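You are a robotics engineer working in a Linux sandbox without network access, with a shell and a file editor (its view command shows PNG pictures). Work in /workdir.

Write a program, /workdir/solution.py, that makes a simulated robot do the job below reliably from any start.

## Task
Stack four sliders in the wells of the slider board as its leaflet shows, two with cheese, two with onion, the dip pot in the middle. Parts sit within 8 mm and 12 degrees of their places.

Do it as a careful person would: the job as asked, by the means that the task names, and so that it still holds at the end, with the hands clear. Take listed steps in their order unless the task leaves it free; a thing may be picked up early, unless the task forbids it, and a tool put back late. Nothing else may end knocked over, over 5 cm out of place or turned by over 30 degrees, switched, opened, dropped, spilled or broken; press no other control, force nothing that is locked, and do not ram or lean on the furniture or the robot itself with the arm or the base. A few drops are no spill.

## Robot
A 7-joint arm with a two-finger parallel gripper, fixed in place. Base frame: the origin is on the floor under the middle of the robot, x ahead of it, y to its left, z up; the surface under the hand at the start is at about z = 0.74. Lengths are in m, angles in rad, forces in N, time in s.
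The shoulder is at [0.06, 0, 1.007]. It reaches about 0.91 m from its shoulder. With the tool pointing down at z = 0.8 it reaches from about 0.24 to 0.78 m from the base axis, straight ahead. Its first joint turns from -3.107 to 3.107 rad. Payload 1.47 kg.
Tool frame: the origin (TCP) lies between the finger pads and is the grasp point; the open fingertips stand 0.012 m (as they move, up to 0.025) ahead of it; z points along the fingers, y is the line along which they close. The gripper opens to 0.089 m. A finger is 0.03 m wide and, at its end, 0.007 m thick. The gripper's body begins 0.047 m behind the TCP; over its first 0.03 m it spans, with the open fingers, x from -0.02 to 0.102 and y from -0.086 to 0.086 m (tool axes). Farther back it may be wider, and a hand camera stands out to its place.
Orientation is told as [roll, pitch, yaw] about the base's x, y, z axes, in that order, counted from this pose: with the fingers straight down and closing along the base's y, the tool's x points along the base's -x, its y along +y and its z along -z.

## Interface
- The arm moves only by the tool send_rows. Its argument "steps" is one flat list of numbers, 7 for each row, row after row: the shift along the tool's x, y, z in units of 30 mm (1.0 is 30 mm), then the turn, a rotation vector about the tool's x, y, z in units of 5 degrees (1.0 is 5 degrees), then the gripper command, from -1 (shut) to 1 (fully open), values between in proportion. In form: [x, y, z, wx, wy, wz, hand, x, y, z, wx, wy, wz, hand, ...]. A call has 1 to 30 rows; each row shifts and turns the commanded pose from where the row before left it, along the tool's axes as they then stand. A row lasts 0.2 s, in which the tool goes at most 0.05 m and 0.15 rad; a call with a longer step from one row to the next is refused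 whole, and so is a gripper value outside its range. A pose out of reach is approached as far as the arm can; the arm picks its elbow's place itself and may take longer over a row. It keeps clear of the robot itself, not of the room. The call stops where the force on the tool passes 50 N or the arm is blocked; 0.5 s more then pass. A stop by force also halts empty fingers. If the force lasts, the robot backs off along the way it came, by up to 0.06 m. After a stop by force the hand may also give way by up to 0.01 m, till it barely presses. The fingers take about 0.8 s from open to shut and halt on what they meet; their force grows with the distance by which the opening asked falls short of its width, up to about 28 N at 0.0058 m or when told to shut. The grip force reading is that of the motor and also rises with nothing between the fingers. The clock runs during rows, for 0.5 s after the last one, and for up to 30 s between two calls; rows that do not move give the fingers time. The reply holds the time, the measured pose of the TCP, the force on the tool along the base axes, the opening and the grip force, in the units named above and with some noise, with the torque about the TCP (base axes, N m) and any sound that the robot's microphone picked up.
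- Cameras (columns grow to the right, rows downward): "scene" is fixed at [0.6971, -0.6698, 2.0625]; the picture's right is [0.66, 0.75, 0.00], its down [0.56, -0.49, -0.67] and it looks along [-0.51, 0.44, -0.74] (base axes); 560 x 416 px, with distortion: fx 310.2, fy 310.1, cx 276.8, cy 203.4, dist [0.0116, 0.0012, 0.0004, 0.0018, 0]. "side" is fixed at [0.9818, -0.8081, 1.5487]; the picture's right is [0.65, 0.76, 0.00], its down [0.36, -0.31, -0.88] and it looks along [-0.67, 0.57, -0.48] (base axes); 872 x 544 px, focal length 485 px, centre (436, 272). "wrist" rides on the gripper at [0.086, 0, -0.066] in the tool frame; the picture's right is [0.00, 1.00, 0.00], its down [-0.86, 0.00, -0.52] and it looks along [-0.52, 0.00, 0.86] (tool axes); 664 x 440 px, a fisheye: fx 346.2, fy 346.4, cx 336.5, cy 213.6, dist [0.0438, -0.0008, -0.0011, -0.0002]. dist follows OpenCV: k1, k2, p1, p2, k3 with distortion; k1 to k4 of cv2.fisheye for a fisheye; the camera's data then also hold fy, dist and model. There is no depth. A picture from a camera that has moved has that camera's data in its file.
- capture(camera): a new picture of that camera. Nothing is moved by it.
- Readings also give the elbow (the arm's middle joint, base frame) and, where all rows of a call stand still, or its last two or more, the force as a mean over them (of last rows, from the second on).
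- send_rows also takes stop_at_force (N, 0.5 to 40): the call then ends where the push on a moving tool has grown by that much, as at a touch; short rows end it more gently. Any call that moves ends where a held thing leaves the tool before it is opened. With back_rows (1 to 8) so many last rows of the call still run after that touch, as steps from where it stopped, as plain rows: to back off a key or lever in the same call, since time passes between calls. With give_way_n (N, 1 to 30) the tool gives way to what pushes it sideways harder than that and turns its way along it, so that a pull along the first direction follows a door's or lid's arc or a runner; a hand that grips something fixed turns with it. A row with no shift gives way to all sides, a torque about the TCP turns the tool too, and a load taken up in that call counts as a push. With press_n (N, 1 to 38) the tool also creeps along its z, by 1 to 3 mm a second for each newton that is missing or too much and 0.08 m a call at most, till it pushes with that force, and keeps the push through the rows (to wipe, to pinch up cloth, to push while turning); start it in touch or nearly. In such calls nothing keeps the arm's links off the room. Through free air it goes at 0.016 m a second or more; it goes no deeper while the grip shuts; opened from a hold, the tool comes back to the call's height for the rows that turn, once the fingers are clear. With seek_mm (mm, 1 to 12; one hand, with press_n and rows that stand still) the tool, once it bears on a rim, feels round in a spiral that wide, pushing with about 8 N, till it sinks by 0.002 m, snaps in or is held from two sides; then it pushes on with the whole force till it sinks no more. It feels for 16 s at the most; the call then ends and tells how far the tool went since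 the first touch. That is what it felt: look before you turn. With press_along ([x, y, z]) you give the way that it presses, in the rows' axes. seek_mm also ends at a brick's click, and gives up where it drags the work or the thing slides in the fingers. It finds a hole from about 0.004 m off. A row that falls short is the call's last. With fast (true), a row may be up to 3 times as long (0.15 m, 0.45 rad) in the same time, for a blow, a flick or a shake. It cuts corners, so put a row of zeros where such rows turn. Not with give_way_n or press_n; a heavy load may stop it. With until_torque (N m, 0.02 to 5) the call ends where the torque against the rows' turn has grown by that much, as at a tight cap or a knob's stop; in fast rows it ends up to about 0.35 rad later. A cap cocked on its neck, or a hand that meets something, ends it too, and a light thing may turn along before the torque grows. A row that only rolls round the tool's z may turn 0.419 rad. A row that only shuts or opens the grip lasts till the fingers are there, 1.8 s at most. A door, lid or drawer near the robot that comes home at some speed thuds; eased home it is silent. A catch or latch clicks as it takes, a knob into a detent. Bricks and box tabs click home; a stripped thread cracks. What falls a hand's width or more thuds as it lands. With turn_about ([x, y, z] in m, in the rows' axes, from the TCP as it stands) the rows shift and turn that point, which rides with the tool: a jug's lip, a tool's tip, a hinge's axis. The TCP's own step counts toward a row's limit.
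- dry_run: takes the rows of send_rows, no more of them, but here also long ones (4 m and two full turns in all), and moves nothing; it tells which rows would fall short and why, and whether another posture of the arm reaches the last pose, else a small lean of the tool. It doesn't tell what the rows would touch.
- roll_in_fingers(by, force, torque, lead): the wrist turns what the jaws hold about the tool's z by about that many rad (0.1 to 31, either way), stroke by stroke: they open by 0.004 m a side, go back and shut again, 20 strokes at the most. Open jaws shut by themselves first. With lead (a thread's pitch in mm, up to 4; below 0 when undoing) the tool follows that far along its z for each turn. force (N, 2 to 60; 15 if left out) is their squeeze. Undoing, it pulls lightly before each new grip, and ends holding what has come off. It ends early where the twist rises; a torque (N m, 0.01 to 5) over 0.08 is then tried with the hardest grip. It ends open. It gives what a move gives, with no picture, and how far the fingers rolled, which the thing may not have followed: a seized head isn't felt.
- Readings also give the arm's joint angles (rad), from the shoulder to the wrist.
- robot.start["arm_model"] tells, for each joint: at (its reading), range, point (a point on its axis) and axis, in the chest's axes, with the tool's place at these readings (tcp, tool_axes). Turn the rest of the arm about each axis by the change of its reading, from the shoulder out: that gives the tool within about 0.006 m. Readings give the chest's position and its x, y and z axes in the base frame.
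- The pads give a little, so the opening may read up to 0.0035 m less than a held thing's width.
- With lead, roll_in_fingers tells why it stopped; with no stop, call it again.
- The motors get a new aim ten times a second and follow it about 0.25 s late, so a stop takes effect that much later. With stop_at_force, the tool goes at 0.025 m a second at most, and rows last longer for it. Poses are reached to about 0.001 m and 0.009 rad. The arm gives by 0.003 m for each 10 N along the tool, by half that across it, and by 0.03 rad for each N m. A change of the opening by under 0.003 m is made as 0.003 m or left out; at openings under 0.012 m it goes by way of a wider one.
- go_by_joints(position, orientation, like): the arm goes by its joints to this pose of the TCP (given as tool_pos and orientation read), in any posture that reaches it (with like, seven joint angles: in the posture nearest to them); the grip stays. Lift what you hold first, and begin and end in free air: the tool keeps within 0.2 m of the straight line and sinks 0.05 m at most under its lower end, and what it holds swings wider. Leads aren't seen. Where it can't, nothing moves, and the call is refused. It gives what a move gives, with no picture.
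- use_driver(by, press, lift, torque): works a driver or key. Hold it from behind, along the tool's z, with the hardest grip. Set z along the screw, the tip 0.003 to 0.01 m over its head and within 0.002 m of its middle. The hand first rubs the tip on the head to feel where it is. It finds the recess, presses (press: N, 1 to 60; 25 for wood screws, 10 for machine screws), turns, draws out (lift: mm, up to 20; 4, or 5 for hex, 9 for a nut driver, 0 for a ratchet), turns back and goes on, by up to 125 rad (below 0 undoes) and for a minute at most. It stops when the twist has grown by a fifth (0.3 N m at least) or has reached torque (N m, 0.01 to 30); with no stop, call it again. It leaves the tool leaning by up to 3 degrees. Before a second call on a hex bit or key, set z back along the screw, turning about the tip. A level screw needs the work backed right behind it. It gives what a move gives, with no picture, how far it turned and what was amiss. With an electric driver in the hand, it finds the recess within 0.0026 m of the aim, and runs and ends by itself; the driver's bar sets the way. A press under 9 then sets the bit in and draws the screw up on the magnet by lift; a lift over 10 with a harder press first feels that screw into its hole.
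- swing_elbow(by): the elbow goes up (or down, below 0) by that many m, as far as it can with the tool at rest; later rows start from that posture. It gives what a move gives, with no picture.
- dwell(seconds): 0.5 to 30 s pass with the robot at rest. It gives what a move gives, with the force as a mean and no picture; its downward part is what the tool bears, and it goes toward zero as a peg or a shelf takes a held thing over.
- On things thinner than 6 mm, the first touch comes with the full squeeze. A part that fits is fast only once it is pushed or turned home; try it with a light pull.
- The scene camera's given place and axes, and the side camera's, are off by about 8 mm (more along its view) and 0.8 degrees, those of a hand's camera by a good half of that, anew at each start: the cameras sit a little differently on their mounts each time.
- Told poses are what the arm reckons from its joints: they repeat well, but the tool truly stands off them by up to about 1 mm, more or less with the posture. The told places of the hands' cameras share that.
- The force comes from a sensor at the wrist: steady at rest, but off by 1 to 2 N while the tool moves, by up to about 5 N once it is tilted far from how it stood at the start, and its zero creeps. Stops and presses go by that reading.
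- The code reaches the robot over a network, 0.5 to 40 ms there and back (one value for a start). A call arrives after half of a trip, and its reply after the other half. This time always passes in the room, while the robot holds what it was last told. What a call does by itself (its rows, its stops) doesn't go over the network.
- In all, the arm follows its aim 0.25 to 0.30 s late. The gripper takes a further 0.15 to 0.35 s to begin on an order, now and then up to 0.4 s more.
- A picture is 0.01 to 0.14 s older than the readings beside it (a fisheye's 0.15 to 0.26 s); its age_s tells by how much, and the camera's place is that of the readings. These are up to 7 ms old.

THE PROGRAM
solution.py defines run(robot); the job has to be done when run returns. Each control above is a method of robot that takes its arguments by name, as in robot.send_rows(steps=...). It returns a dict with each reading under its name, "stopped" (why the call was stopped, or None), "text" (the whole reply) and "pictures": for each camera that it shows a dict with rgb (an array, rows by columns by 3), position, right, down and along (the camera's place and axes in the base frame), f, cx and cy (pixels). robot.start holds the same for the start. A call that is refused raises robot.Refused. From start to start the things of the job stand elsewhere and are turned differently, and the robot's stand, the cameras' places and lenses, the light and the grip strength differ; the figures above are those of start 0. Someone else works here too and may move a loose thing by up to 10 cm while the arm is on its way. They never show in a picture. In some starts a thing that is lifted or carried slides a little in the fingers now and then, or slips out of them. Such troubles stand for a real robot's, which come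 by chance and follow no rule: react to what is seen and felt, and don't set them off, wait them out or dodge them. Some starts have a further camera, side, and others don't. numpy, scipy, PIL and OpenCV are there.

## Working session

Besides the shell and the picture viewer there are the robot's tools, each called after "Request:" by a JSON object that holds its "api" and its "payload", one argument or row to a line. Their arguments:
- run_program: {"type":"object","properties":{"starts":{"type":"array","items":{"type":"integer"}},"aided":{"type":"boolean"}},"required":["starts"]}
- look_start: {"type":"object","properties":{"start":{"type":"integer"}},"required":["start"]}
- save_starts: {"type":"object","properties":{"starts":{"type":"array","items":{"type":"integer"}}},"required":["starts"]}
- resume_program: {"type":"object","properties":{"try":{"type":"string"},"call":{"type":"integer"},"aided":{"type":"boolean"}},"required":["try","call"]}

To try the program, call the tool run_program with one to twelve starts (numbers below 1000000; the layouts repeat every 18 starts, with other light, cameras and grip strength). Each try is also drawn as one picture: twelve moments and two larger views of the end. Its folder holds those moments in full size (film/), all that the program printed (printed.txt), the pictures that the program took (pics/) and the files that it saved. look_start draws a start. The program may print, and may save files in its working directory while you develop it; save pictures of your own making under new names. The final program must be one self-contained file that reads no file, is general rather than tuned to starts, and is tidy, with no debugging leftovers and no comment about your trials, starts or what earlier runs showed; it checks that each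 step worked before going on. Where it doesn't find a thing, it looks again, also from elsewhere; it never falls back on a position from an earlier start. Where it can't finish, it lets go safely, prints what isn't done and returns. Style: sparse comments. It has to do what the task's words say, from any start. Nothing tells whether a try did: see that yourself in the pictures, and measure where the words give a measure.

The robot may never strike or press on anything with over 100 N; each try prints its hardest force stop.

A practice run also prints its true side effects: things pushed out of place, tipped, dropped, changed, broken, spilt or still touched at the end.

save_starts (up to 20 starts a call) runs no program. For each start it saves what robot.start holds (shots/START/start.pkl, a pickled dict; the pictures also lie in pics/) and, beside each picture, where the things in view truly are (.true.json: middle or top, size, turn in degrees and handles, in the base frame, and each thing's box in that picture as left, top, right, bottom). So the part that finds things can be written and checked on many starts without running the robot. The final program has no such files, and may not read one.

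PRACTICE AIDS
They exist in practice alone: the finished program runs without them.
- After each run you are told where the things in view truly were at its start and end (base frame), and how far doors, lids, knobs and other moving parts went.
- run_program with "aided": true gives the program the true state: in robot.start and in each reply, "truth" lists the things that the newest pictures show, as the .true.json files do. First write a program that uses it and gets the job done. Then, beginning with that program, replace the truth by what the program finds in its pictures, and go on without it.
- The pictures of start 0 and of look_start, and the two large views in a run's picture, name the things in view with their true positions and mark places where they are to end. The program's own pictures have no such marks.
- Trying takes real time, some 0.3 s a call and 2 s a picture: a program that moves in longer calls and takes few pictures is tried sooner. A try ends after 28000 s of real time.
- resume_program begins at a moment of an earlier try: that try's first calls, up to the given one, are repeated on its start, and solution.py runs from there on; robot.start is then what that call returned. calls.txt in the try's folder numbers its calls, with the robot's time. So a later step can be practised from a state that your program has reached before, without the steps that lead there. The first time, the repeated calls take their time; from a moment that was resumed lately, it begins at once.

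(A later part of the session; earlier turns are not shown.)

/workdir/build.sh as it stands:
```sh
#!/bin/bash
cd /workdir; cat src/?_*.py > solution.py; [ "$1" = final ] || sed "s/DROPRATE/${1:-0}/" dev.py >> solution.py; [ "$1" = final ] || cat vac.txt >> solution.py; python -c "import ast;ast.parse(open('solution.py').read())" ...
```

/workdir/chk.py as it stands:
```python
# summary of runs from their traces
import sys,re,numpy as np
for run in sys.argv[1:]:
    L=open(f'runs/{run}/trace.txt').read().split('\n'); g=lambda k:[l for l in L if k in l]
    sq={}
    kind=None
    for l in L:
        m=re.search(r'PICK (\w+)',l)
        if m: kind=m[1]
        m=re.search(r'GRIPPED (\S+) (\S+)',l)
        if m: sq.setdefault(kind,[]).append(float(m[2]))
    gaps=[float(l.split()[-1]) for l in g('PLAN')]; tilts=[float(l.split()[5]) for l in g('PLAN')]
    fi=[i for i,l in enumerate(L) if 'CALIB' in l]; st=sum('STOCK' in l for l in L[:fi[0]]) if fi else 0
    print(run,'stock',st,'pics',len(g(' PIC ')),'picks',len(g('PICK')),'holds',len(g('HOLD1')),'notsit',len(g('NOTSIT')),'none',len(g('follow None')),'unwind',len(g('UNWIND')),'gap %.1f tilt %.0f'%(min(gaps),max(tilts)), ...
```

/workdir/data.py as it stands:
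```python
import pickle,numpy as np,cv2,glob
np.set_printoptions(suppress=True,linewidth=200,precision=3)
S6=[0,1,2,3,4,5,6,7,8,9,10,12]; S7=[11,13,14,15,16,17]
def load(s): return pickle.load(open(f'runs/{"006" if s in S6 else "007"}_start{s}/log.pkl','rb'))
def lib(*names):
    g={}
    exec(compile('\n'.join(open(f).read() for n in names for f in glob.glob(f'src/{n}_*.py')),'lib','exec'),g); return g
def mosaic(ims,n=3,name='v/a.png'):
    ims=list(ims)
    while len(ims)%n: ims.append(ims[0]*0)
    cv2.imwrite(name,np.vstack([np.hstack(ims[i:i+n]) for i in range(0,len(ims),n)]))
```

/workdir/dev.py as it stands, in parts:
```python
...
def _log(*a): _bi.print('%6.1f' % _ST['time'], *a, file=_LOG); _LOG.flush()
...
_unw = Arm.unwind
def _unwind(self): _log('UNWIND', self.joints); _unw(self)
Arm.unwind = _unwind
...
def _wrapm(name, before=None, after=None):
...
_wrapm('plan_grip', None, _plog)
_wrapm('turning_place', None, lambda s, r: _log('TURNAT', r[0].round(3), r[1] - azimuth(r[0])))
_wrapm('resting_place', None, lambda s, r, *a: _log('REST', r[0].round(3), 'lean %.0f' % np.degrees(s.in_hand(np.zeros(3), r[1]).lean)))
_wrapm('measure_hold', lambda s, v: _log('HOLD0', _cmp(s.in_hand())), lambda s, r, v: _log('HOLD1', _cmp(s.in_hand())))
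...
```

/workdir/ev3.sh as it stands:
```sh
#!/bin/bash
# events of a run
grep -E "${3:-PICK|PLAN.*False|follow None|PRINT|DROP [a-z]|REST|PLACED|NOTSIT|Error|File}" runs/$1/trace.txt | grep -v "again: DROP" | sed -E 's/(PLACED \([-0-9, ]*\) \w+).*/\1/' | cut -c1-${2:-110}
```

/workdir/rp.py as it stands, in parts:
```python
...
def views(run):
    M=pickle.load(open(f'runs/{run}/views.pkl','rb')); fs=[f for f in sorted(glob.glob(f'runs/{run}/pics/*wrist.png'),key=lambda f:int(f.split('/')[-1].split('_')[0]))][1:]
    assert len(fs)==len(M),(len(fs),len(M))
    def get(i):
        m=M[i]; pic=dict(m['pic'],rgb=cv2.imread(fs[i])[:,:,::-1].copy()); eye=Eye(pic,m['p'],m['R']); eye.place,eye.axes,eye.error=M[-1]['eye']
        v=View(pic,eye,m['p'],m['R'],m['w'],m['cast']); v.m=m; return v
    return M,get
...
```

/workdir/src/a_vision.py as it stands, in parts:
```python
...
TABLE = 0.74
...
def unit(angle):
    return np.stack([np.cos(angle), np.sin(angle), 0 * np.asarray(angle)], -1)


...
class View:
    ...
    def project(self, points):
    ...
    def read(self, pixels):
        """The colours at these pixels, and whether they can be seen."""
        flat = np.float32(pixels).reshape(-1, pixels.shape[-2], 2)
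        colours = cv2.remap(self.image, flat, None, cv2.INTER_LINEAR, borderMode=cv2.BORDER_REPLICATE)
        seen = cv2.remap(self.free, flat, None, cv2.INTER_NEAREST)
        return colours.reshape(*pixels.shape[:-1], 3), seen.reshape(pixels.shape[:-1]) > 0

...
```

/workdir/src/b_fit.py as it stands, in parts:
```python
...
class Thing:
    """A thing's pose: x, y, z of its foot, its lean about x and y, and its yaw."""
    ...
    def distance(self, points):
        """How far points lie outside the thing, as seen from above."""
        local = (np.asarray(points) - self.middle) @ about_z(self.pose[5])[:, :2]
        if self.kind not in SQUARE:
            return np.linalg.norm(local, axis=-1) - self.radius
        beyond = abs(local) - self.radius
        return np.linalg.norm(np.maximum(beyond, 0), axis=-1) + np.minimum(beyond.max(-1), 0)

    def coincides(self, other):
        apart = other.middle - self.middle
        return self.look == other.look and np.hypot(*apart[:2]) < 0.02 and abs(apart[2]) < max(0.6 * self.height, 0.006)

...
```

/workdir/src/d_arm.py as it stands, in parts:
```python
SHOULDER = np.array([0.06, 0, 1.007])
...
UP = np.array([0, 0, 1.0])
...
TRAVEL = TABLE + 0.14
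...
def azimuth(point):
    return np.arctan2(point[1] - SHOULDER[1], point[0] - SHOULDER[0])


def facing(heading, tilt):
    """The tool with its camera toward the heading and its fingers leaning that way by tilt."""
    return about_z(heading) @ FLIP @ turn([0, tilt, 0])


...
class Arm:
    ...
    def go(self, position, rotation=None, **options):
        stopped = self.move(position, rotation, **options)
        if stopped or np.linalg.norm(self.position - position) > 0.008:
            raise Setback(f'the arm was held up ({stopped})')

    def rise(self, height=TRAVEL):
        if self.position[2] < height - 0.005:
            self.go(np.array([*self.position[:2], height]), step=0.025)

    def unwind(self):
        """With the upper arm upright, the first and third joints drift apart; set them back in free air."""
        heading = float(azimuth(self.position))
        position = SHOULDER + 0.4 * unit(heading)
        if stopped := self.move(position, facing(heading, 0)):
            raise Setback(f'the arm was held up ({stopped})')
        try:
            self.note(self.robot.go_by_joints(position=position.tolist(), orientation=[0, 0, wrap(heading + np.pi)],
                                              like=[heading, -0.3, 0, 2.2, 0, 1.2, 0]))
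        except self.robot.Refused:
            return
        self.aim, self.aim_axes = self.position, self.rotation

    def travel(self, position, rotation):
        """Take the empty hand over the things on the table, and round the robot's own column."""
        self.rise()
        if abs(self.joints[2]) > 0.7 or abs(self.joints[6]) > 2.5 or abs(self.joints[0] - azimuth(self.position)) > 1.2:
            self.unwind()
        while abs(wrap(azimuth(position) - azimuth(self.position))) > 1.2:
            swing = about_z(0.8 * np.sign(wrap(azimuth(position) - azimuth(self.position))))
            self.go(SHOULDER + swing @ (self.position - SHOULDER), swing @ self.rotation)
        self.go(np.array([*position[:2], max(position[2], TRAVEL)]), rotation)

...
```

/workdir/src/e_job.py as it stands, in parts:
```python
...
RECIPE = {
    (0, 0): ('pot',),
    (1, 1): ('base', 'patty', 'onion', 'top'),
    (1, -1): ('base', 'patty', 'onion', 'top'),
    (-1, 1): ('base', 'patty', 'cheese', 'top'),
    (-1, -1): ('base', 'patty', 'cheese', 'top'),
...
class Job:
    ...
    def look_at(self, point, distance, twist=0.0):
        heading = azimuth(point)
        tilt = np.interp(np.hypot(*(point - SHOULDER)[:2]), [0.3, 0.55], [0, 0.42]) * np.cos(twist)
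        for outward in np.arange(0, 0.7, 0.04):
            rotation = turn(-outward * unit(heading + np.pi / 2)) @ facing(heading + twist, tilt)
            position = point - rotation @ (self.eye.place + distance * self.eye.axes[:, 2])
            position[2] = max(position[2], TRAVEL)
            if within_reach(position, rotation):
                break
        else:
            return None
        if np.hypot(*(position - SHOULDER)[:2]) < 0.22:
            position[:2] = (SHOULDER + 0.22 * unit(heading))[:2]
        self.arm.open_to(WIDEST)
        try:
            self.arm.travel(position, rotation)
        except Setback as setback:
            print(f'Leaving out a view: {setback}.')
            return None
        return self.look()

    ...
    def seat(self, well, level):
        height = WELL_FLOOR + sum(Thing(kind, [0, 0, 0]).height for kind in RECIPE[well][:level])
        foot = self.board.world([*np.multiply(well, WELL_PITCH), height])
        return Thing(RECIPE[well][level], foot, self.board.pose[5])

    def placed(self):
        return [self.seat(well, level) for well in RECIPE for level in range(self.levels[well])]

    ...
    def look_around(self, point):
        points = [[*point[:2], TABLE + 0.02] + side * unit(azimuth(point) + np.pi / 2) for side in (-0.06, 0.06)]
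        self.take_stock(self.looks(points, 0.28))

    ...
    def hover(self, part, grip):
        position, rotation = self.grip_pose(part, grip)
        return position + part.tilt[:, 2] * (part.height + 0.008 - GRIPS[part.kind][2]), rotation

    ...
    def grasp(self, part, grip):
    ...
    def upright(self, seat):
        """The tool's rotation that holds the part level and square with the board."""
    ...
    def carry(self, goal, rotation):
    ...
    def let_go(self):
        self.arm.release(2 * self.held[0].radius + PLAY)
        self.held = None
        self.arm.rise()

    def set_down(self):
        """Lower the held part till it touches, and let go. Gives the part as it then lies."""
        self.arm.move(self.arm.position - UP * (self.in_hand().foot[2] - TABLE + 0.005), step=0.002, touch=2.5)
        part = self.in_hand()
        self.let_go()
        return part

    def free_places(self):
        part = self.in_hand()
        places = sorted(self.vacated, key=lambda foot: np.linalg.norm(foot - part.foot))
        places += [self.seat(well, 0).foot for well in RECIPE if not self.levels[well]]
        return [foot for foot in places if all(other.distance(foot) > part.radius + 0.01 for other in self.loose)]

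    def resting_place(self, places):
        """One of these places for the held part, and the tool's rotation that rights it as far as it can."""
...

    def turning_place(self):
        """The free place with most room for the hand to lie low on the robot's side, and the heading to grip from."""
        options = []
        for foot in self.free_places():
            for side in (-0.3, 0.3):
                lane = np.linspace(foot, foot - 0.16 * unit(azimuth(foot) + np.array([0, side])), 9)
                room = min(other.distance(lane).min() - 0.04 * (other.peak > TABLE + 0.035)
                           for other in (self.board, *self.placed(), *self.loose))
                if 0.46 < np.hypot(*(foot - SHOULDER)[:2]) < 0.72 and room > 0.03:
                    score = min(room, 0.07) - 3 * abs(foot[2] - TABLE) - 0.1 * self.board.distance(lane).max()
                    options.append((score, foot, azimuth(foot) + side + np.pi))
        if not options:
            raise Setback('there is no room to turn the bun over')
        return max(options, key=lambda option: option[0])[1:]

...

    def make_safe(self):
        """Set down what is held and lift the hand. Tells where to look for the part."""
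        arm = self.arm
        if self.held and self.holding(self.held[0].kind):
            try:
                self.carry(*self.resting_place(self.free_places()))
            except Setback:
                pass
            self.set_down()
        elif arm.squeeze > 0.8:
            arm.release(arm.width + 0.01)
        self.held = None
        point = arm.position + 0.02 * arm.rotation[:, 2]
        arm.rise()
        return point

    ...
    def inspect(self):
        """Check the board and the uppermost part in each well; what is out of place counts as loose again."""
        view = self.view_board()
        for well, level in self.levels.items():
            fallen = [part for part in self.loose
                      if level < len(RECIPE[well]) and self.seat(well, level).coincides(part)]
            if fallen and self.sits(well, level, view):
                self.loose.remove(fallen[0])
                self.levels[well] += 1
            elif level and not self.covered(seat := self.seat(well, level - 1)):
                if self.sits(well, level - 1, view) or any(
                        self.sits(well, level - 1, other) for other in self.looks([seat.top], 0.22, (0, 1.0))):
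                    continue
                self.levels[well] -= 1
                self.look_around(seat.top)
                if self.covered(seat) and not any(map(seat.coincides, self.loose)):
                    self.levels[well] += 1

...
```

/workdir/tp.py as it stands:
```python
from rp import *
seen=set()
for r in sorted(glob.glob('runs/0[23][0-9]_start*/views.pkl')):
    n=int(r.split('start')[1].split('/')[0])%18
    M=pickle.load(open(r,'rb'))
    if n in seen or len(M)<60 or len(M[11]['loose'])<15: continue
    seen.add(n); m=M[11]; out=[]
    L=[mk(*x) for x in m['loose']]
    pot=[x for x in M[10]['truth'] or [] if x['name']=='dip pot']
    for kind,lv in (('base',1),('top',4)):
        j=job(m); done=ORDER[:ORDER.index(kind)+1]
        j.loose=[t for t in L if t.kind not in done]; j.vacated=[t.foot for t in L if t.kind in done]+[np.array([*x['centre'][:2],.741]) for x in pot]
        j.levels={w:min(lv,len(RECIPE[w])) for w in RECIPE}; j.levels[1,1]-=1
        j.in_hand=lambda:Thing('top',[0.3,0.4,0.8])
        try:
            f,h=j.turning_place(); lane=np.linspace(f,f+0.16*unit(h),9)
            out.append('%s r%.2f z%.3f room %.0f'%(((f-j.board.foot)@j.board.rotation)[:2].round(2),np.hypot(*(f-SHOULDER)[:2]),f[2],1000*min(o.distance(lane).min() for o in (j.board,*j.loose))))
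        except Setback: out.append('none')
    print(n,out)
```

Request:
{"api": "run_program", "payload": {
  "starts": [1,4,14],
  "aided": true
}}

```text
start 1: the program ran to its end; ended at 1197 s after 820 calls; force stops 0; side effects: none; picture: runs/047_start1/film.png
truly, at the start (base frame, m): slider board middle [0.261, 0.573, 0.748], turned -55.0 degrees; dip pot middle [0.128, 0.49, 0.755], turned -146.0 degrees; bun base middle [0.021, 0.586, 0.752], turned 133.0 degrees; grilled patty middle [0.235, 0.329, 0.751], turned -66.0 degrees; cheese square middle [0.307, 0.269, 0.751], turned -46.0 degrees; bun top middle [-0.036, 0.647, 0.756], turned 133.0 degrees; bun base middle [0.082, 0.643, 0.752], turned -157.0 degrees; grilled patty middle [0.309, 0.387, 0.751], turned 169.0 degrees; cheese square middle [0.367, 0.327, 0.751], turned -40.0 degrees; bun top middle [0.024, 0.704, 0.756], turned -177.0 degrees; bun base middle [0.142, 0.7, 0.752], turned -87.0 degrees; grilled patty middle [0.369, 0.445, 0.751], turned -156.0 degrees; onion slice middle [0.427, 0.384, 0.752], turned -34.0 degrees; bun top middle [0.085, 0.761, 0.756], turned -127.0 degrees; bun base middle [0.203, 0.757, 0.752], turned -17.0 degrees; grilled patty middle [0.363, 0.224, 0.747], turned -139.0 degrees
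truly, at the end (base frame, m): slider board middle [0.261, 0.573, 0.748], turned -55.0 degrees; dip pot middle [0.261, 0.573, 0.767], turned 167.0 degrees; bun base middle [0.189, 0.586, 0.76], turned 0.0 degrees; grilled patty middle [0.333, 0.562, 0.775], turned -93.0 degrees; cheese square middle [0.249, 0.501, 0.784], turned -56.0 degrees; bun top middle [0.274, 0.646, 0.801], turned 70.0 degrees; bun base middle [0.248, 0.502, 0.76], turned 150.0 degrees; grilled patty middle [0.188, 0.587, 0.775], turned 146.0 degrees; cheese square middle [0.189, 0.587, 0.784], turned -55.0 degrees; bun top middle [0.249, 0.501, 0.799], turned 125.0 degrees; bun base middle [0.274, 0.645, 0.76], turned -135.0 degrees; grilled patty middle [0.274, 0.646, 0.775], turned -169.0 degrees; onion slice middle [0.334, 0.561, 0.785], turned -46.0 degrees; bun top middle [0.334, 0.561, 0.801], turned -179.0 degrees; bun base middle [0.333, 0.561, 0.76], turned -62.0 degrees; grilled patty middle [0.248, 0.504, 0.775], turned -114.0 degrees
Trying again: the upturned bun is no longer where it was seen.
Trying again: there is no free place.
Trying again: there is no free place.
Trying again: there is no free place.
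Trying again: there is no free place.
Trying again: there is no free place.
Trying again: there is no free place.
Trying again: there is no free place.
Trying again: there is no free place.
Trying again: there is no free place.
Trying again: there is no free place.
Stopping: the upturned bun could not be placed.
Not done: 1 x bun top

start 4: the program ran to its end; ended at 816 s after 562 calls; force stops 0; side effects: none; picture: runs/047_start4/film.png
truly, at the start (base frame, m): slider board middle [0.257, 0.51, 0.748], turned -53.0 degrees; dip pot middle [0.09, 0.418, 0.755], turned 88.0 degrees; bun base middle [0.059, 0.539, 0.752], turned 135.0 degrees; grilled patty middle [0.302, 0.319, 0.751], turned 131.0 degrees; cheese square middle [0.357, 0.256, 0.751], turned -49.0 degrees; bun top middle [-0.001, 0.598, 0.756], turned 135.0 degrees; bun base middle [0.117, 0.598, 0.752], turned -155.0 degrees; grilled patty middle [0.387, 0.64, 0.747], turned 146.0 degrees; cheese square middle [0.419, 0.31, 0.751], turned -43.0 degrees; bun top middle [0.057, 0.657, 0.756], turned -175.0 degrees; bun base middle [0.175, 0.657, 0.752], turned -85.0 degrees; grilled patty middle [0.426, 0.428, 0.751], turned -159.0 degrees; onion slice middle [0.482, 0.365, 0.752], turned -37.0 degrees; bun top middle [0.116, 0.716, 0.756], turned -125.0 degrees; bun base middle [0.234, 0.716, 0.752], turned -15.0 degrees; grilled patty middle [0.489, 0.483, 0.751], turned -124.0 degrees
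truly, at the end (base frame, m): slider board middle [0.257, 0.51, 0.748], turned -53.0 degrees; dip pot middle [0.258, 0.51, 0.767], turned 40.0 degrees; bun base middle [0.185, 0.522, 0.76], turned -64.0 degrees; grilled patty middle [0.247, 0.438, 0.775], turned 115.0 degrees; cheese square middle [0.248, 0.437, 0.784], turned -53.0 degrees; bun top middle [0.184, 0.521, 0.799], turned 76.0 degrees; bun base middle [0.247, 0.438, 0.76], turned 158.0 degrees; grilled patty middle [0.184, 0.521, 0.775], turned 97.0 degrees; cheese square middle [0.185, 0.522, 0.784], turned -53.0 degrees; bun top middle [0.247, 0.438, 0.799], turned 132.0 degrees; bun base middle [0.331, 0.5, 0.76], turned -128.0 degrees; grilled patty middle [0.267, 0.583, 0.775], turned -164.0 degrees; onion slice middle [0.268, 0.584, 0.785], turned -41.0 degrees; bun top middle [0.33, 0.501, 0.801], turned -121.0 degrees; bun base middle [0.268, 0.583, 0.76], turned -68.0 degrees; grilled patty middle [0.33, 0.499, 0.775], turned -127.0 degrees
Trying again: there is no free place.
Done: four sliders and the dip pot are on the board.

start 14: the program ran to its end; ended at 926 s after 618 calls; force stops 0; side effects: none; picture: runs/047_start14/film.png
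truly, at the start (base frame, m): slider board middle [0.428, 0.526, 0.748], turned -43.0 degrees; dip pot middle [0.222, 0.35, 0.755], turned -161.0 degrees; bun base middle [0.174, 0.519, 0.752], turned 132.0 degrees; grilled patty middle [0.256, 0.424, 0.747], turned -112.0 degrees; cheese square middle [0.455, 0.201, 0.751], turned -44.0 degrees; bun top middle [0.118, 0.581, 0.756], turned 132.0 degrees; bun base middle [0.236, 0.575, 0.752], turned -158.0 degrees; grilled patty middle [0.334, 0.356, 0.747], turned -100.0 degrees; cheese square middle [0.513, 0.26, 0.751], turned -38.0 degrees; bun top middle [0.179, 0.637, 0.756], turned -178.0 degrees; bun base middle [0.297, 0.63, 0.752], turned -88.0 degrees; grilled patty middle [0.511, 0.378, 0.751], turned -154.0 degrees; onion slice middle [0.571, 0.32, 0.752], turned -32.0 degrees; bun top middle [0.241, 0.693, 0.756], turned -128.0 degrees; bun base middle [0.359, 0.686, 0.752], turned -18.0 degrees; grilled patty middle [0.568, 0.438, 0.751], turned -119.0 degrees
truly, at the end (base frame, m): slider board middle [0.428, 0.526, 0.748], turned -43.0 degrees; dip pot middle [0.429, 0.527, 0.767], turned -179.0 degrees; bun base middle [0.355, 0.524, 0.76], turned -116.0 degrees; grilled patty middle [0.355, 0.523, 0.775], turned -129.0 degrees; cheese square middle [0.431, 0.453, 0.784], turned -41.0 degrees; bun top middle [0.425, 0.6, 0.801], turned 96.0 degrees; bun base middle [0.426, 0.6, 0.76], turned 177.0 degrees; grilled patty middle [0.432, 0.454, 0.775], turned -105.0 degrees; cheese square middle [0.355, 0.524, 0.784], turned -42.0 degrees; bun top middle [0.432, 0.454, 0.799], turned 150.0 degrees; bun base middle [0.432, 0.453, 0.76], turned -106.0 degrees; grilled patty middle [0.503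, 0.529, 0.775], turned -147.0 degrees; onion slice middle [0.503, 0.53, 0.785], turned -17.0 degrees; bun top middle [0.502, 0.53, 0.801], turned -53.0 degrees; bun base middle [0.502, 0.529, 0.76], turned -99.0 degrees; grilled patty middle [0.425, 0.601, 0.775], turned -112.0 degrees
Trying again: the bun base is no longer where it was seen.
Trying again: the arm was held up (stopped in row 5: the held thing left the tool; the com
Trying again: the arm was held up (stopped in row 19: the held thing left the tool; the co
Done: four sliders and the dip pot are on the board.
```

```bash
cd /workdir; for r in runs/047*; do echo $r; ./ev3.sh ${r#runs/} 110 'DROP [a-z]|TURNAT|PICK upturned|PRINT|Error' | grep -v -E "follow|settle|LETGO"; done; python chk.py $(ls runs | grep ^047)
```

```text
runs/047_start1
 194.4 DROP flip base
 194.4 TURNAT [0.129 0.491 0.74 ] 2.8415926535897933
 275.5 PICK upturned base [129.0, 490.9, 738.5] lean 0.0 sup 0.93
 285.5 PRINT Trying again: the upturned bun is no longer where it was seen.
 302.2 PICK upturned base [110.8, 547.1, 738.2] lean 4.7 sup 0.95
 318.3 TURNAT [0.129 0.491 0.74 ] 2.8415926535897933
 693.6 DROP flip top
 693.6 TURNAT [0.309 0.388 0.743] 2.841592653589793
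 867.2 PICK upturned top [303.6, 380.8, 742.3] lean 0.0 sup 0.84
 882.3 TURNAT [0.024 0.704 0.743] 2.841592653589793
 882.3 PRINT Trying again: there is no free place.
 900.3 PICK upturned top [303.7, 381.1, 743.2] lean 0.0 sup 0.80
 916.0 TURNAT [0.024 0.704 0.743] 2.841592653589793
 916.0 PRINT Trying again: there is no free place.
 934.1 PICK upturned top [303.8, 380.1, 742.0] lean 0.0 sup 0.81
 947.9 TURNAT [0.024 0.704 0.743] 2.841592653589793
 947.9 PRINT Trying again: there is no free place.
 965.0 PICK upturned top [304.0, 379.2, 742.6] lean 0.0 sup 0.80
 979.8 TURNAT [0.024 0.704 0.743] 2.841592653589793
 979.8 PRINT Trying again: there is no free place.
 996.5 PICK upturned top [303.8, 379.5, 742.2] lean 0.0 sup 0.80
1012.2 TURNAT [0.024 0.704 0.743] 2.841592653589793
1012.2 PRINT Trying again: there is no free place.
1029.9 PICK upturned top [303.0, 379.6, 743.1] lean 0.0 sup 0.79
1044.4 TURNAT [0.024 0.704 0.743] 2.841592653589793
1044.4 PRINT Trying again: there is no free place.
1063.1 PICK upturned top [303.7, 379.2, 742.2] lean 0.0 sup 0.80
1078.3 TURNAT [0.024 0.704 0.743] 2.841592653589793
1078.3 PRINT Trying again: there is no free place.
1095.8 PICK upturned top [303.4, 379.9, 743.4] lean 0.0 sup 0.80
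1113.7 TURNAT [0.024 0.704 0.743] 2.841592653589793
1113.7 PRINT Trying again: there is no free place.
1131.7 PICK upturned top [304.1, 378.9, 742.3] lean 0.0 sup 0.80
1145.6 TURNAT [0.024 0.704 0.743] 2.841592653589793
1145.6 PRINT Trying again: there is no free place.
1163.0 PICK upturned top [304.6, 379.2, 742.6] lean 0.0 sup 0.81
1179.3 TURNAT [0.024 0.704 0.743] 2.841592653589793
1179.3 PRINT Trying again: there is no free place.
1197.0 PRINT Stopping: the upturned bun could not be placed.
1197.0 PRINT Not done: 1 x bun top
runs/047_start14
 127.2 PRINT Trying again: the bun base is no longer where it was seen.
 221.4 DROP flip base
 221.4 TURNAT [0.174 0.518 0.743] 2.8415926535897933
 303.3 PICK upturned base [173.8, 517.9, 743.5] lean 0.0 sup 0.92
 320.1 TURNAT [0.174 0.517 0.742] 2.8415926535897933
 351.9 PRINT Trying again: the arm was held up (stopped in row 5: the held thing left the tool; the commanded 
 375.4 PICK upturned base [164.7, 494.9, 745.9] lean 0.0 sup 0.95
 390.2 TURNAT [0.174 0.517 0.742] 2.8415926535897933
 749.4 DROP flip top
 749.4 TURNAT [0.256 0.424 0.741] 3.441592653589794
 784.9 PRINT Trying again: the arm was held up (stopped in row 19: the held thing left the tool; the commanded
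 925.8 PRINT Done: four sliders and the dip pot are on the board.
runs/047_start4
 196.3 DROP flip base
 196.3 TURNAT [0.058 0.539 0.744] 3.441592653589793
 271.4 PICK upturned base [57.7, 538.2, 744.0] lean 0.0 sup 0.90
 286.7 TURNAT [0.057 0.538 0.742] 3.441592653589793
 654.5 DROP flip top
 654.5 TURNAT [0.489 0.484 0.745] 3.4415926535897934
 654.5 PRINT Trying again: there is no free place.
 815.8 PRINT Done: four sliders and the dip pot are on the board.
047_start1 stock 17 pics 150 picks 30 holds 16 notsit 0 none 1 unwind 3 gap 6.1 tilt 30 pot 6.3-6.3 base 3.0-5.4 upturned 2.0-4.0 patty 3.9-5.3 onion 3.7-5.2 cheese 3.6-3.9 top 3.6-4.8
047_start14 stock 17 pics 106 picks 22 holds 17 notsit 0 none 1 unwind 5 gap 5.9 tilt 20 pot 5.0-5.0 base 3.0-4.7 upturned 2.9-4.4 patty 4.0-4.9 onion 4.7-4.8 cheese 3.6-4.0 top 2.0-4.1
047_start4 stock 17 pics 97 picks 20 holds 18 notsit 0 none 0 unwind 4 gap 7.0 tilt 20 pot 8.3-8.3 base 3.0-4.7 upturned 3.4-3.4 patty 3.7-4.9 onion 3.5-5.6 cheese 3.2-3.6 top 2.1-4.4
```

```bash
cd /workdir; awk '($1>340 && $1<352.5) || ($1>776 && $1<785)' runs/047_start14/trace.txt | sed -E 's/ +/ /g; s/F \[[^]]*\]//' | cut -c1-150; ./ev3.sh 047_start14 120 'LETGO|STOCK (upt|top)' | awk '($1>320 && $1<376) || ($1>749 && $1<800)'
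```

```text
 342.4 . 215 [0.1697, 0.5099, 0.7922] [-0.002, -0.799, 1.051]  w 0.0697 0.1 q 1.4 0.3 -0.1 2.3 -2.4 0.3 -0.5 
 344.5 . 216 [0.1702, 0.5096, 0.7721] [-0.004, -0.799, 1.06]  w 0.0697 0.1 q 1.4 0.4 -0.0 2.3 -2.4 0.4 -0.4 
 346.0 . 217 [0.17, 0.51, 0.7725] [-0.002, -0.801, 1.06]  w 0.054 10.0 q 1.4 0.4 -0.0 2.3 -2.4 0.4 -0.4 
 347.1 . 218 [0.1699, 0.5099, 0.7717] [-0.002, -0.801, 1.06]  w 0.0544 2.8 q 1.4 0.4 -0.0 2.3 -2.5 0.4 -0.4 
 348.1 . 219 [0.1699, 0.5099, 0.7717] [-0.002, -0.801, 1.06]  w 0.0544 3.3 q 1.4 0.4 -0.0 2.3 -2.5 0.4 -0.4 
 349.1 . 220 [0.1699, 0.51, 0.7717] [-0.002, -0.801, 1.06]  w 0.0544 3.0 q 1.4 0.4 -0.0 2.3 -2.5 0.4 -0.4 
 350.6 . 221 [0.1697, 0.51, 0.8798] [-0.002, -0.799, 1.059]  w 0.0544 3.9 q 1.4 0.1 -0.1 2.3 -2.0 0.2 -1.0 
 350.6 UNWIND [1.44, 0.103, -0.127, 2.334, -1.979, 0.188, -0.969]
 351.9 . 222 [0.1657, 0.4929, 0.8996] [-0.003, -0.679, 0.633]  w 0.0527 0.0 q 1.5 0.0 -0.0 2.4 -1.1 0.5 -1.4 stopped in row 5: the held thing left the
 351.9 PRINT Trying again: the arm was held up (stopped in row 5: the held thing left the tool; the commanded pose is now the measured one).
 777.3 . 508 [0.2546, 0.4153, 0.7674] [0.0, -0.799, 1.44]  w 0.0547 4.2 q 1.2 0.3 -0.1 2.5 2.5 0.5 0.4 
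 778.3 . 509 [0.2546, 0.4153, 0.7674] [0.0, -0.799, 1.44]  w 0.0547 4.3 q 1.2 0.3 -0.1 2.5 2.5 0.5 0.4 
 779.4 . 510 [0.2546, 0.4153, 0.7674] [0.0, -0.799, 1.44]  w 0.0547 4.9 q 1.2 0.3 -0.1 2.5 2.5 0.5 0.4 
 780.9 . 511 [0.2552, 0.4151, 0.8806] [-0.002, -0.798, 1.442]  w 0.0547 4.0 q 1.2 -0.1 -0.1 2.5 2.0 0.2 0.9 
 780.9 UNWIND [1.241, -0.084, -0.065, 2.541, 2.046, 0.206, 0.895]
 784.9 . 512 [0.239, 0.3795, 0.9646] [0.0, -0.269, -2.963]  w 0.0527 0.1 q 1.1 -0.0 -0.1 2.1 0.2 1.3 0.8 stopped in row 19: the held thing left the to
 784.9 PRINT Trying again: the arm was held up (stopped in row 19: the held thing left the tool; the commanded pose is now the measured one).
 328.6 LETGO upturned base [174.8, 517.4, 742.2] lean 0.1 sup 0.86
 364.1 STOCK top [302.0, 748.3, 742.6] lean 0.0 sup 0.96 ERR [61.0, 56.3, -0.9] tilt 0
 364.1 STOCK top [242.8, 693.3, 741.8] lean 0.0 sup 0.98 ERR [1.8, 1.3, -1.7] tilt 0
 364.1 STOCK top [118.0, 580.8, 742.5] lean 0.0 sup 0.94 ERR [-0.0, -0.2, -1.0] tilt 0
 364.1 STOCK upturned base [164.7, 494.9, 745.9] lean 0.0 sup 0.95
 364.1 STOCK top [179.7, 637.0, 742.4] lean 0.0 sup 0.94 ERR [-0.3, -0.0, -1.1] tilt 0
 759.0 LETGO top [256.0, 424.1, 738.7] lean 0.2 sup 0.94 ERR [0.0, -0.9, -0.8] tilt 0
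 793.9 STOCK top [302.0, 748.3, 742.6] lean 0.0 sup 0.96 ERR [122.0, 111.3, -0.9] tilt 0
 793.9 STOCK top [251.1, 387.8, 739.6] lean 0.0 sup 0.95 ERR [0.1, -0.2, 0.1] tilt 0
 793.9 STOCK top [117.9, 580.8, 742.5] lean 0.0 sup 0.95 ERR [-0.1, -0.2, -1.0] tilt 0
 793.9 STOCK top [178.6, 637.6, 741.5] lean 0.0 sup 0.97 ERR [-1.4, 0.6, -2.0] tilt 0
```

```bash
cd /workdir; python - <<'E'
def sub(f,a,b,n=1):
    s=open(f).read(); assert s.count(a)==n,(f,a,s.count(a)); open(f,'w').write(s.replace(a,b))
d,e='src/d_arm.py','src/e_job.py'
sub(d,'''    def unwind(self):
        """With the upper arm upright, the first and third joints drift apart; set them back in free air."""
        heading = float(azimuth(self.position))
        position = SHOULDER + 0.4 * unit(heading)
''','''    def unwind(self, position):
        """With the upper arm upright, the first and third joints drift apart; set them back at a place in free air."""
        heading = float(azimuth(position))
''')
sub(d,"            self.unwind()\n","            self.unwind(SHOULDER + 0.4 * unit(azimuth(self.position)))\n")
s=open(e).read()
i,j=s.index('    def turning_place'),s.index('    def make_safe')
s=s[:i]+'''    def lane(self, foot):
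        """How well the hand can lie low between a place and the robot, and its best heading for that."""
        options = []
        for side in (-0.3, 0.3):
            points = np.linspace(foot, foot - 0.16 * unit(azimuth(foot) + np.array([0, side])), 9)
            room = min(other.distance(points).min() - 0.04 * (other.peak > TABLE + 0.035)
                       for other in (self.board, *self.placed(), *self.loose))
            if room > 0.03 and 0.46 < np.hypot(*(foot - SHOULDER)[:2]) < 0.68:
                score = min(room, 0.07) - 3 * abs(foot[2] - TABLE) - 0.1 * self.board.distance(points).max()
                options.append((score, azimuth(foot) + side + np.pi))
        return max(options, default=None)

    def turn_over(self):
        """Grip the bun anew with the tool leaning one way, swing it to the other, and let the bun tip upright."""
        arm = self.arm
        foot, rotation = self.resting_place(sorted(filter(self.lane, self.free_places()), key=self.lane, reverse=True))
        self.carry(foot, rotation)
        part = self.set_down()
        part, grip, above = Thing(part.kind, part.foot), facing(self.lane(foot)[1], -0.8), np.array([*foot[:2], TRAVEL])
        arm.travel(*self.hover(part, grip))
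        arm.go(*self.hover(part, grip), step=0.005, touch=5)
        self.grasp(part, grip)
        arm.rise()
        arm.unwind(above)
        arm.go(above, facing(azimuth(foot), 1.18))
        arm.go(part.foot + 0.037 * UP, step=0.005, touch=8)
        self.let_go()
        arm.go(above, facing(azimuth(foot), 0))
        self.look_around(foot)

'''+s[j:]
open(e,'w').write(s)
sub('dev.py',"def _unwind(self): _log('UNWIND', self.joints); _unw(self)","def _unwind(self, p): _log('UNWIND', self.joints); _unw(self, p)")
sub('dev.py',"_wrapm('turning_place', None, lambda s, r: _log('TURNAT', r[0].round(3), r[1] - azimuth(r[0])))\n","_wrapm('turn_over', lambda s: _log('TURNAT'))\n")
sub('tp.py',"f,h=j.turning_place();","f=max(filter(j.lane,j.free_places()),key=j.lane); h=j.lane(f)[1];")
sub('tp.py',"except Setback","except ValueError")
E
python tp.py | grep -c none; ./build.sh -1
```

```text
0
1284 solution.py
```

Request:
{"api": "run_program", "payload": {
  "starts": [1,8,16],
  "aided": true
}}

```text
start 1: the program ran to its end; ended at 945 s after 614 calls; force stops 0; side effects: none; picture: runs/048_start1/film.png
truly, at the start (base frame, m): slider board middle [0.261, 0.573, 0.748], turned -55.0 degrees; dip pot middle [0.128, 0.49, 0.755], turned -146.0 degrees; bun base middle [0.021, 0.586, 0.752], turned 133.0 degrees; grilled patty middle [0.235, 0.329, 0.751], turned -66.0 degrees; cheese square middle [0.307, 0.269, 0.751], turned -46.0 degrees; bun top middle [-0.036, 0.647, 0.756], turned 133.0 degrees; bun base middle [0.082, 0.643, 0.752], turned -157.0 degrees; grilled patty middle [0.309, 0.387, 0.751], turned 169.0 degrees; cheese square middle [0.367, 0.327, 0.751], turned -40.0 degrees; bun top middle [0.024, 0.704, 0.756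], turned -177.0 degrees; bun base middle [0.142, 0.7, 0.752], turned -87.0 degrees; grilled patty middle [0.369, 0.445, 0.751], turned -156.0 degrees; onion slice middle [0.427, 0.384, 0.752], turned -34.0 degrees; bun top middle [0.085, 0.761, 0.756], turned -127.0 degrees; bun base middle [0.203, 0.757, 0.752], turned -17.0 degrees; grilled patty middle [0.363, 0.224, 0.747], turned -139.0 degrees
truly, at the end (base frame, m): slider board middle [0.261, 0.573, 0.748], turned -55.0 degrees; dip pot middle [0.261, 0.573, 0.767], turned 167.0 degrees; bun base middle [0.189, 0.587, 0.76], turned -151.0 degrees; grilled patty middle [0.333, 0.561, 0.775], turned -92.0 degrees; cheese square middle [0.249, 0.502, 0.784], turned -56.0 degrees; bun top middle [0.275, 0.646, 0.801], turned 69.0 degrees; bun base middle [0.249, 0.502, 0.76], turned 150.0 degrees; grilled patty middle [0.189, 0.587, 0.775], turned 146.0 degrees; cheese square middle [0.189, 0.587, 0.784], turned -55.0 degrees; bun top middle [0.249, 0.502, 0.799], turned 125.0 degrees; bun base middle [0.275, 0.646, 0.76], turned -135.0 degrees; grilled patty middle [0.275, 0.645, 0.775], turned -169.0 degrees; onion slice middle [0.334, 0.561, 0.785], turned -46.0 degrees; bun top middle [0.334, 0.561, 0.801], turned -180.0 degrees; bun base middle [0.334, 0.561, 0.76], turned -62.0 degrees; grilled patty middle [0.248, 0.502, 0.775], turned -113.0 degrees
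Done: four sliders and the dip pot are on the board.

start 8: the program ran to its end; ended at 868 s after 596 calls; force stops 0; side effects: none; picture: runs/048_start8/film.png
truly, at the start (base frame, m): slider board middle [0.282, 0.598, 0.748], turned -47.0 degrees; dip pot middle [0.191, 0.501, 0.755], turned 54.0 degrees; bun base middle [0.014, 0.562, 0.752], turned 136.0 degrees; grilled patty middle [0.249, 0.339, 0.751], turned 135.0 degrees; cheese square middle [0.308, 0.28, 0.751], turned -45.0 degrees; bun top middle [-0.047, 0.621, 0.756], turned 136.0 degrees; bun base middle [0.071, 0.621, 0.752], turned -154.0 degrees; grilled patty middle [0.307, 0.398, 0.751], turned 170.0 degrees; cheese square middle [0.367, 0.338, 0.751], turned -39.0 degrees; bun top middle [0.011, 0.68, 0.756], turned -174.0 degrees; bun base middle [0.129, 0.681, 0.752], turned -84.0 degrees; grilled patty middle [0.353, 0.224, 0.747], turned 38.0 degrees; onion slice middle [0.425, 0.397, 0.752], turned -33.0 degrees; bun top middle [0.115, 0.471, 0.752], turned 154.0 degrees; bun base middle [0.187, 0.74, 0.752], turned -14.0 degrees; grilled patty middle [0.425, 0.515, 0.751], turned -120.0 degrees
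truly, at the end (base frame, m): slider board middle [0.282, 0.598, 0.748], turned -47.0 degrees; dip pot middle [0.282, 0.597, 0.769], turned 30.0 degrees; bun base middle [0.209, 0.602, 0.76], turned -138.0 degrees; grilled patty middle [0.355, 0.595, 0.775], turned 117.0 degrees; cheese square middle [0.28, 0.525, 0.784], turned -47.0 degrees; bun top middle [0.285, 0.672, 0.801], turned 78.0 degrees; bun base middle [0.285, 0.672, 0.76], turned 160.0 degrees; grilled patty middle [0.209, 0.601, 0.775], turned 155.0 degrees; cheese square middle [0.209, 0.602, 0.784], turned -47.0 degrees; bun top middle [0.281, 0.526, 0.799], turned 134.0 degrees; bun base middle [0.28, 0.526, 0.76], turned -126.0 degrees; grilled patty middle [0.279, 0.525, 0.775], turned 88.0 degrees; onion slice middle [0.356, 0.596, 0.785], turned -38.0 degrees; bun top middle [0.356, 0.596, 0.801], turned -86.0 degrees; bun base middle [0.357, 0.595, 0.76], turned -52.0 degrees; grilled patty middle [0.285, 0.671, 0.775], turned -132.0 degrees
Trying again: the dip pot slipped out of the fingers.
Trying again: the arm was held up (stopped in row 23: the held thing left the tool; the co
Trying again: the bun top slipped out of the fingers.
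Done: four sliders and the dip pot are on the board.

start 16: the program ran to its end; ended at 912 s after 607 calls; force stops 0; side effects: none; picture: runs/048_start16/film.png
truly, at the start (base frame, m): slider board middle [0.419, 0.43, 0.748], turned -41.0 degrees; dip pot middle [0.24, 0.289, 0.755], turned -148.0 degrees; bun base middle [0.153, 0.409, 0.752], turned 138.0 degrees; grilled patty middle [0.319, 0.322, 0.747], turned 39.0 degrees; cheese square middle [0.444, 0.111, 0.751], turned -45.0 degrees; bun top middle [0.09, 0.465, 0.756], turned 138.0 degrees; bun base middle [0.208, 0.471, 0.752], turned -152.0 degrees; grilled patty middle [0.412, 0.183, 0.751], turned -66.0 degrees; cheese square middle [0.502, 0.17, 0.751], turned -39.0 degrees; bun top middle [0.146, 0.527, 0.756], turned -172.0 degrees; bun base middle [0.264, 0.532, 0.752], turned -82.0 degrees; grilled patty middle [0.501, 0.288, 0.751], turned -155.0 degrees; onion slice middle [0.561, 0.229, 0.752], turned -33.0 degrees; bun top middle [0.246, 0.652, 0.756], turned -44.0 degrees; bun base middle [0.319, 0.594, 0.752], turned -12.0 degrees; grilled patty middle [0.56, 0.347, 0.751], turned -120.0 degrees
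truly, at the end (base frame, m): slider board middle [0.419, 0.43, 0.748], turned -41.0 degrees; dip pot middle [0.418, 0.43, 0.767], turned -157.0 degrees; bun base middle [0.346, 0.427, 0.76], turned -120.0 degrees; grilled patty middle [0.414, 0.503, 0.775], turned 37.0 degrees; cheese square middle [0.424, 0.357, 0.784], turned -41.0 degrees; bun top middle [0.414, 0.505, 0.801], turned 101.0 degrees; bun base middle [0.414, 0.504, 0.76], turned 177.0 degrees; grilled patty middle [0.492, 0.436, 0.775], turned -15.0 degrees; cheese square middle [0.346, 0.425, 0.784], turned -41.0 degrees; bun top middle [0.346, 0.426, 0.799], turned -150.0 degrees; bun base middle [0.424, 0.358, 0.76], turned -101.0 degrees; grilled patty middle [0.346, 0.426, 0.775], turned -140.0 degrees; onion slice middle [0.492, 0.435, 0.785], turned -8.0 degrees; bun top middle [0.424, 0.358, 0.799], turned -93.0 degrees; bun base middle [0.492, 0.435, 0.76], turned -30.0 degrees; grilled patty middle [0.424, 0.357, 0.775], turned -106.0 degrees
Done: four sliders and the dip pot are on the board.
```

```bash
cd /workdir; for r in runs/048*; do echo $r; ./ev3.sh ${r#runs/} 110 'DROP [a-z]|REST|PICK upturned|PRINT|Error' | grep -v -E "follow|settle|LETGO"; grep -B1 -E "LETGO.*sup 0.00" $r/trace.txt | grep " \. " | sed -E 's/ +/ /g; s/F \[[^]]*\]//' | cut -c1-150; done
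```

```text
runs/048_start1
 196.9 DROP flip base
 196.9 REST [0.129 0.49  0.74 ] lean 0
 277.0 PICK upturned base [128.8, 490.7, 739.7] lean 0.0 sup 0.90
 293.2 REST [0.129 0.49  0.74 ] lean 0
 658.6 DROP flip top
 658.6 REST [0.309 0.387 0.743] lean 0
 829.8 PICK upturned top [303.9, 382.1, 742.9] lean 0.0 sup 0.83
 845.7 REST [0.022 0.586 0.743] lean 0
 945.5 PRINT Done: four sliders and the dip pot are on the board.
 243.9 . 155 [0.1292, 0.4903, 0.7755] [0.019, 1.176, -1.695]  w 0.0545 2.9 q 1.4 0.9 0.0 2.5 0.0 -1.5 -0.0 
 337.4 . 204 [0.1287, 0.4894, 0.7753] [0.007, 1.178, -1.705]  w 0.0545 3.3 q 1.4 0.9 0.0 2.5 0.0 -1.5 -0.0 
 710.2 . 456 [0.3096, 0.3869, 0.7801] [-0.002, 1.177, -2.145]  w 0.0545 3.1 q 1.0 0.9 -0.0 2.6 0.0 -1.6 0.0 
 898.2 . 577 [0.0222, 0.5859, 0.7811] [0.01, 1.176, -1.494]  w 0.0547 2.9 q 1.6 0.9 0.0 2.3 0.0 -1.2 -0.0 
runs/048_start16
 200.8 DROP flip base
 200.8 REST [0.263 0.532 0.743] lean 0
 279.6 PICK upturned base [265.1, 530.9, 742.5] lean 0.0 sup 0.94
 295.9 REST [0.266 0.53  0.742] lean 0
 646.7 DROP flip top
 646.7 REST [0.208 0.47  0.743] lean 0
 807.8 PICK upturned top [197.4, 449.9, 743.4] lean 0.0 sup 0.93
 822.0 REST [0.145 0.526 0.743] lean 0
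 912.0 PRINT Done: four sliders and the dip pot are on the board.
 247.6 . 159 [0.2635, 0.5316, 0.7804] [0.016, 1.18, -1.923]  w 0.0543 4.9 q 1.3 0.9 -0.1 2.3 0.0 -1.3 0.1 
 337.4 . 205 [0.2666, 0.5304, 0.7806] [-0.004, 1.18, -1.944]  w 0.0543 2.9 q 1.2 0.9 0.0 2.3 -0.0 -1.3 0.0 
 690.5 . 454 [0.207, 0.4704, 0.7806] [0.0, 1.178, -1.873]  w 0.0552 3.9 q 1.2 0.9 0.0 2.6 -0.0 -1.5 -0.0 
 863.9 . 570 [0.1451, 0.5258, 0.7795] [-0.004, 1.176, -1.73]  w 0.0543 3.8 q 1.4 0.9 -0.0 2.4 -0.0 -1.3 0.0 
runs/048_start8
  79.3 PRINT Trying again: the dip pot slipped out of the fingers.
 203.3 DROP flip base
 203.3 REST [0.015 0.562 0.746] lean 0
 280.9 PICK upturned base [16.8, 565.0, 745.0] lean 0.0 sup 0.96
 298.5 REST [0.017 0.565 0.744] lean 0
 658.8 DROP flip top
 658.8 REST [0.115 0.471 0.741] lean 0
 691.7 PRINT Trying again: the arm was held up (stopped in row 23: the held thing left the tool; the commanded
 726.4 PRINT Trying again: the bun top slipped out of the fingers.
 867.8 PRINT Done: four sliders and the dip pot are on the board.
 246.6 . 165 [0.0148, 0.5636, 0.7825] [0.005, 1.182, -1.485]  w 0.0543 2.8 q 1.6 0.9 0.0 2.3 0.0 -1.3 -0.0 
 342.3 . 213 [0.0174, 0.565, 0.7807] [-0.002, 1.178, -1.496]  w 0.0543 2.8 q 1.6 0.9 0.0 2.3 -0.0 -1.3 -0.0 
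```

```bash
cd /workdir; ./ev3.sh 048_start8 130 'pot|NOTSIT' | awk '$1>70' | sed -n '1,9p;$p'; ./ev3.sh 048_start8 130 'follow (None )?pot' | awk '{print $7,$9,$NF}' | tr '\n' ';'; python - <<'E'
from rp import *
M,get=views('048_start8')
ims=[]
for i in (13,14,15,len(M)-1):
    v=get(i); px=v.project(np.array([[0.282,0.597,0.77]]))[0].astype(int); im=v.picture['rgb'][:,:,::-1]
    ims.append(cv2.resize(im[max(px[1]-55,0):px[1]+55,px[0]-83:px[0]+83],(498,330),interpolation=cv2.INTER_CUBIC))
mosaic(ims,2)
E
```

```text
  73.1 PLACE (0, 0) pot [283.2, 597.7, 753.1] lean 0.0 sup 0.00 ERR [92.2, 96.7, 13.1] tilt 0
  79.3 PRINT Trying again: the dip pot slipped out of the fingers.
  88.3 STOCK pot [284.5, 598.0, 755.8] lean 0.0 sup 0.95 ERR [2.5, 1.0, 1.8] tilt 10
  94.4 follow pot [284.1, 597.3, 753.8] lean 0.7 sup 0.94 ERR [2.2, 0.4, -0.2] tilt 10
 125.0 follow pot [284.3, 597.4, 753.8] lean 0.7 sup 0.94 ERR [2.4, 0.6, -0.2] tilt 10
 155.6 follow pot [284.1, 597.5, 753.9] lean 0.8 sup 0.93 ERR [2.3, 0.7, -0.1] tilt 10
 188.0 follow pot [284.2, 597.2, 753.8] lean 0.7 sup 0.94 ERR [2.3, 0.4, -0.2] tilt 10
 280.9 follow pot [284.2, 597.2, 753.9] lean 0.8 sup 0.94 ERR [2.3, 0.4, -0.1] tilt 10
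 365.0 follow pot [283.7, 597.4, 754.0] lean 0.8 sup 0.94 ERR [1.8, 0.5, -0.0] tilt 10
 867.8 PRINT Done: four sliders and the dip pot are on the board.
lean sup 0;lean sup 0;lean sup 10;lean sup 10;lean sup 10;lean sup 10;lean sup 10;lean sup 10;lean sup 10;lean sup 10;lean sup 10;lean sup 10;lean sup 10;lean sup 10;lean sup 10;lean sup 10;lean sup 10;lean sup 10;lean sup 10;lean sup 10;lean sup 10;lean sup 10;lean sup 10;
```

View /workdir/v/a.png

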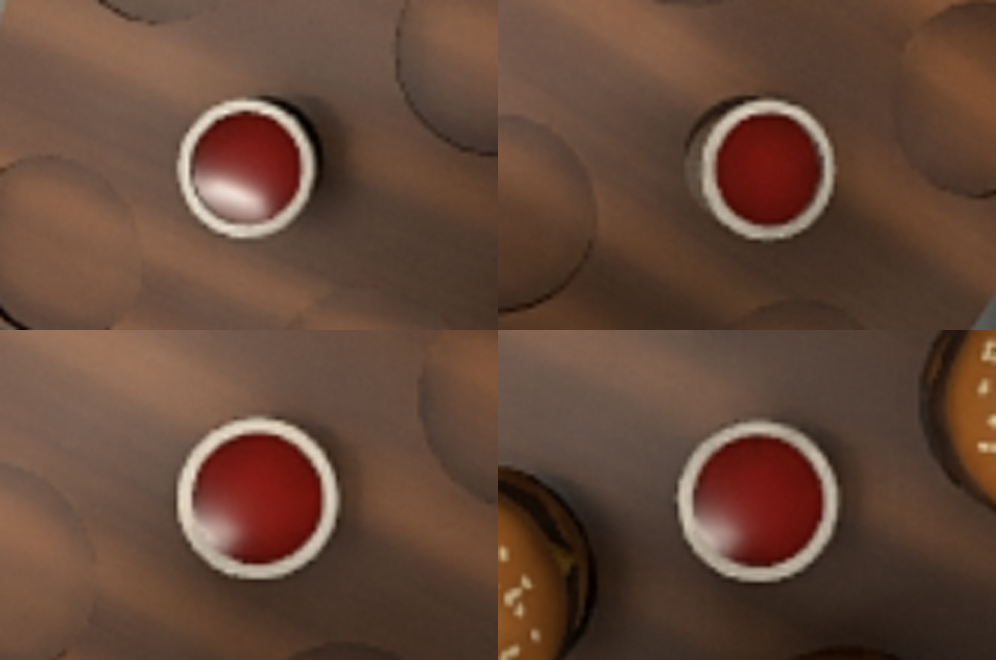

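```bash
cd /workdir; python - <<'E'
def sub(f,a,b,n=1):
    s=open(f).read(); assert s.count(a)==n,(f,a,s.count(a)); open(f,'w').write(s.replace(a,b))
sub('src/e_job.py',"if level < len(RECIPE[well]) and self.seat(well, level).coincides(part)]","if 0 < level < len(RECIPE[well]) and self.seat(well, level).coincides(part)]")
E
cp -r src bak/src_049; ./build.sh 0.5; (time python es.py 1 '029*' '022*' '023*' '019*' '030*') 2>&1 | tail -8
```

```text
1284 solution.py
029_start134 1.0 {} [('top', [126.0, 799.0, 744.0], np.float64(0.97))]
019_start26 1.0 {} [('top', [126.0, 798.0, 742.0], np.float64(0.96))]
40 {(1.0, 'miss'): 0, (1.0, 'odd'): 2} 12.600095824999997

real	3m38.230s
user	7m1.942s
sys	0m0.663s
```

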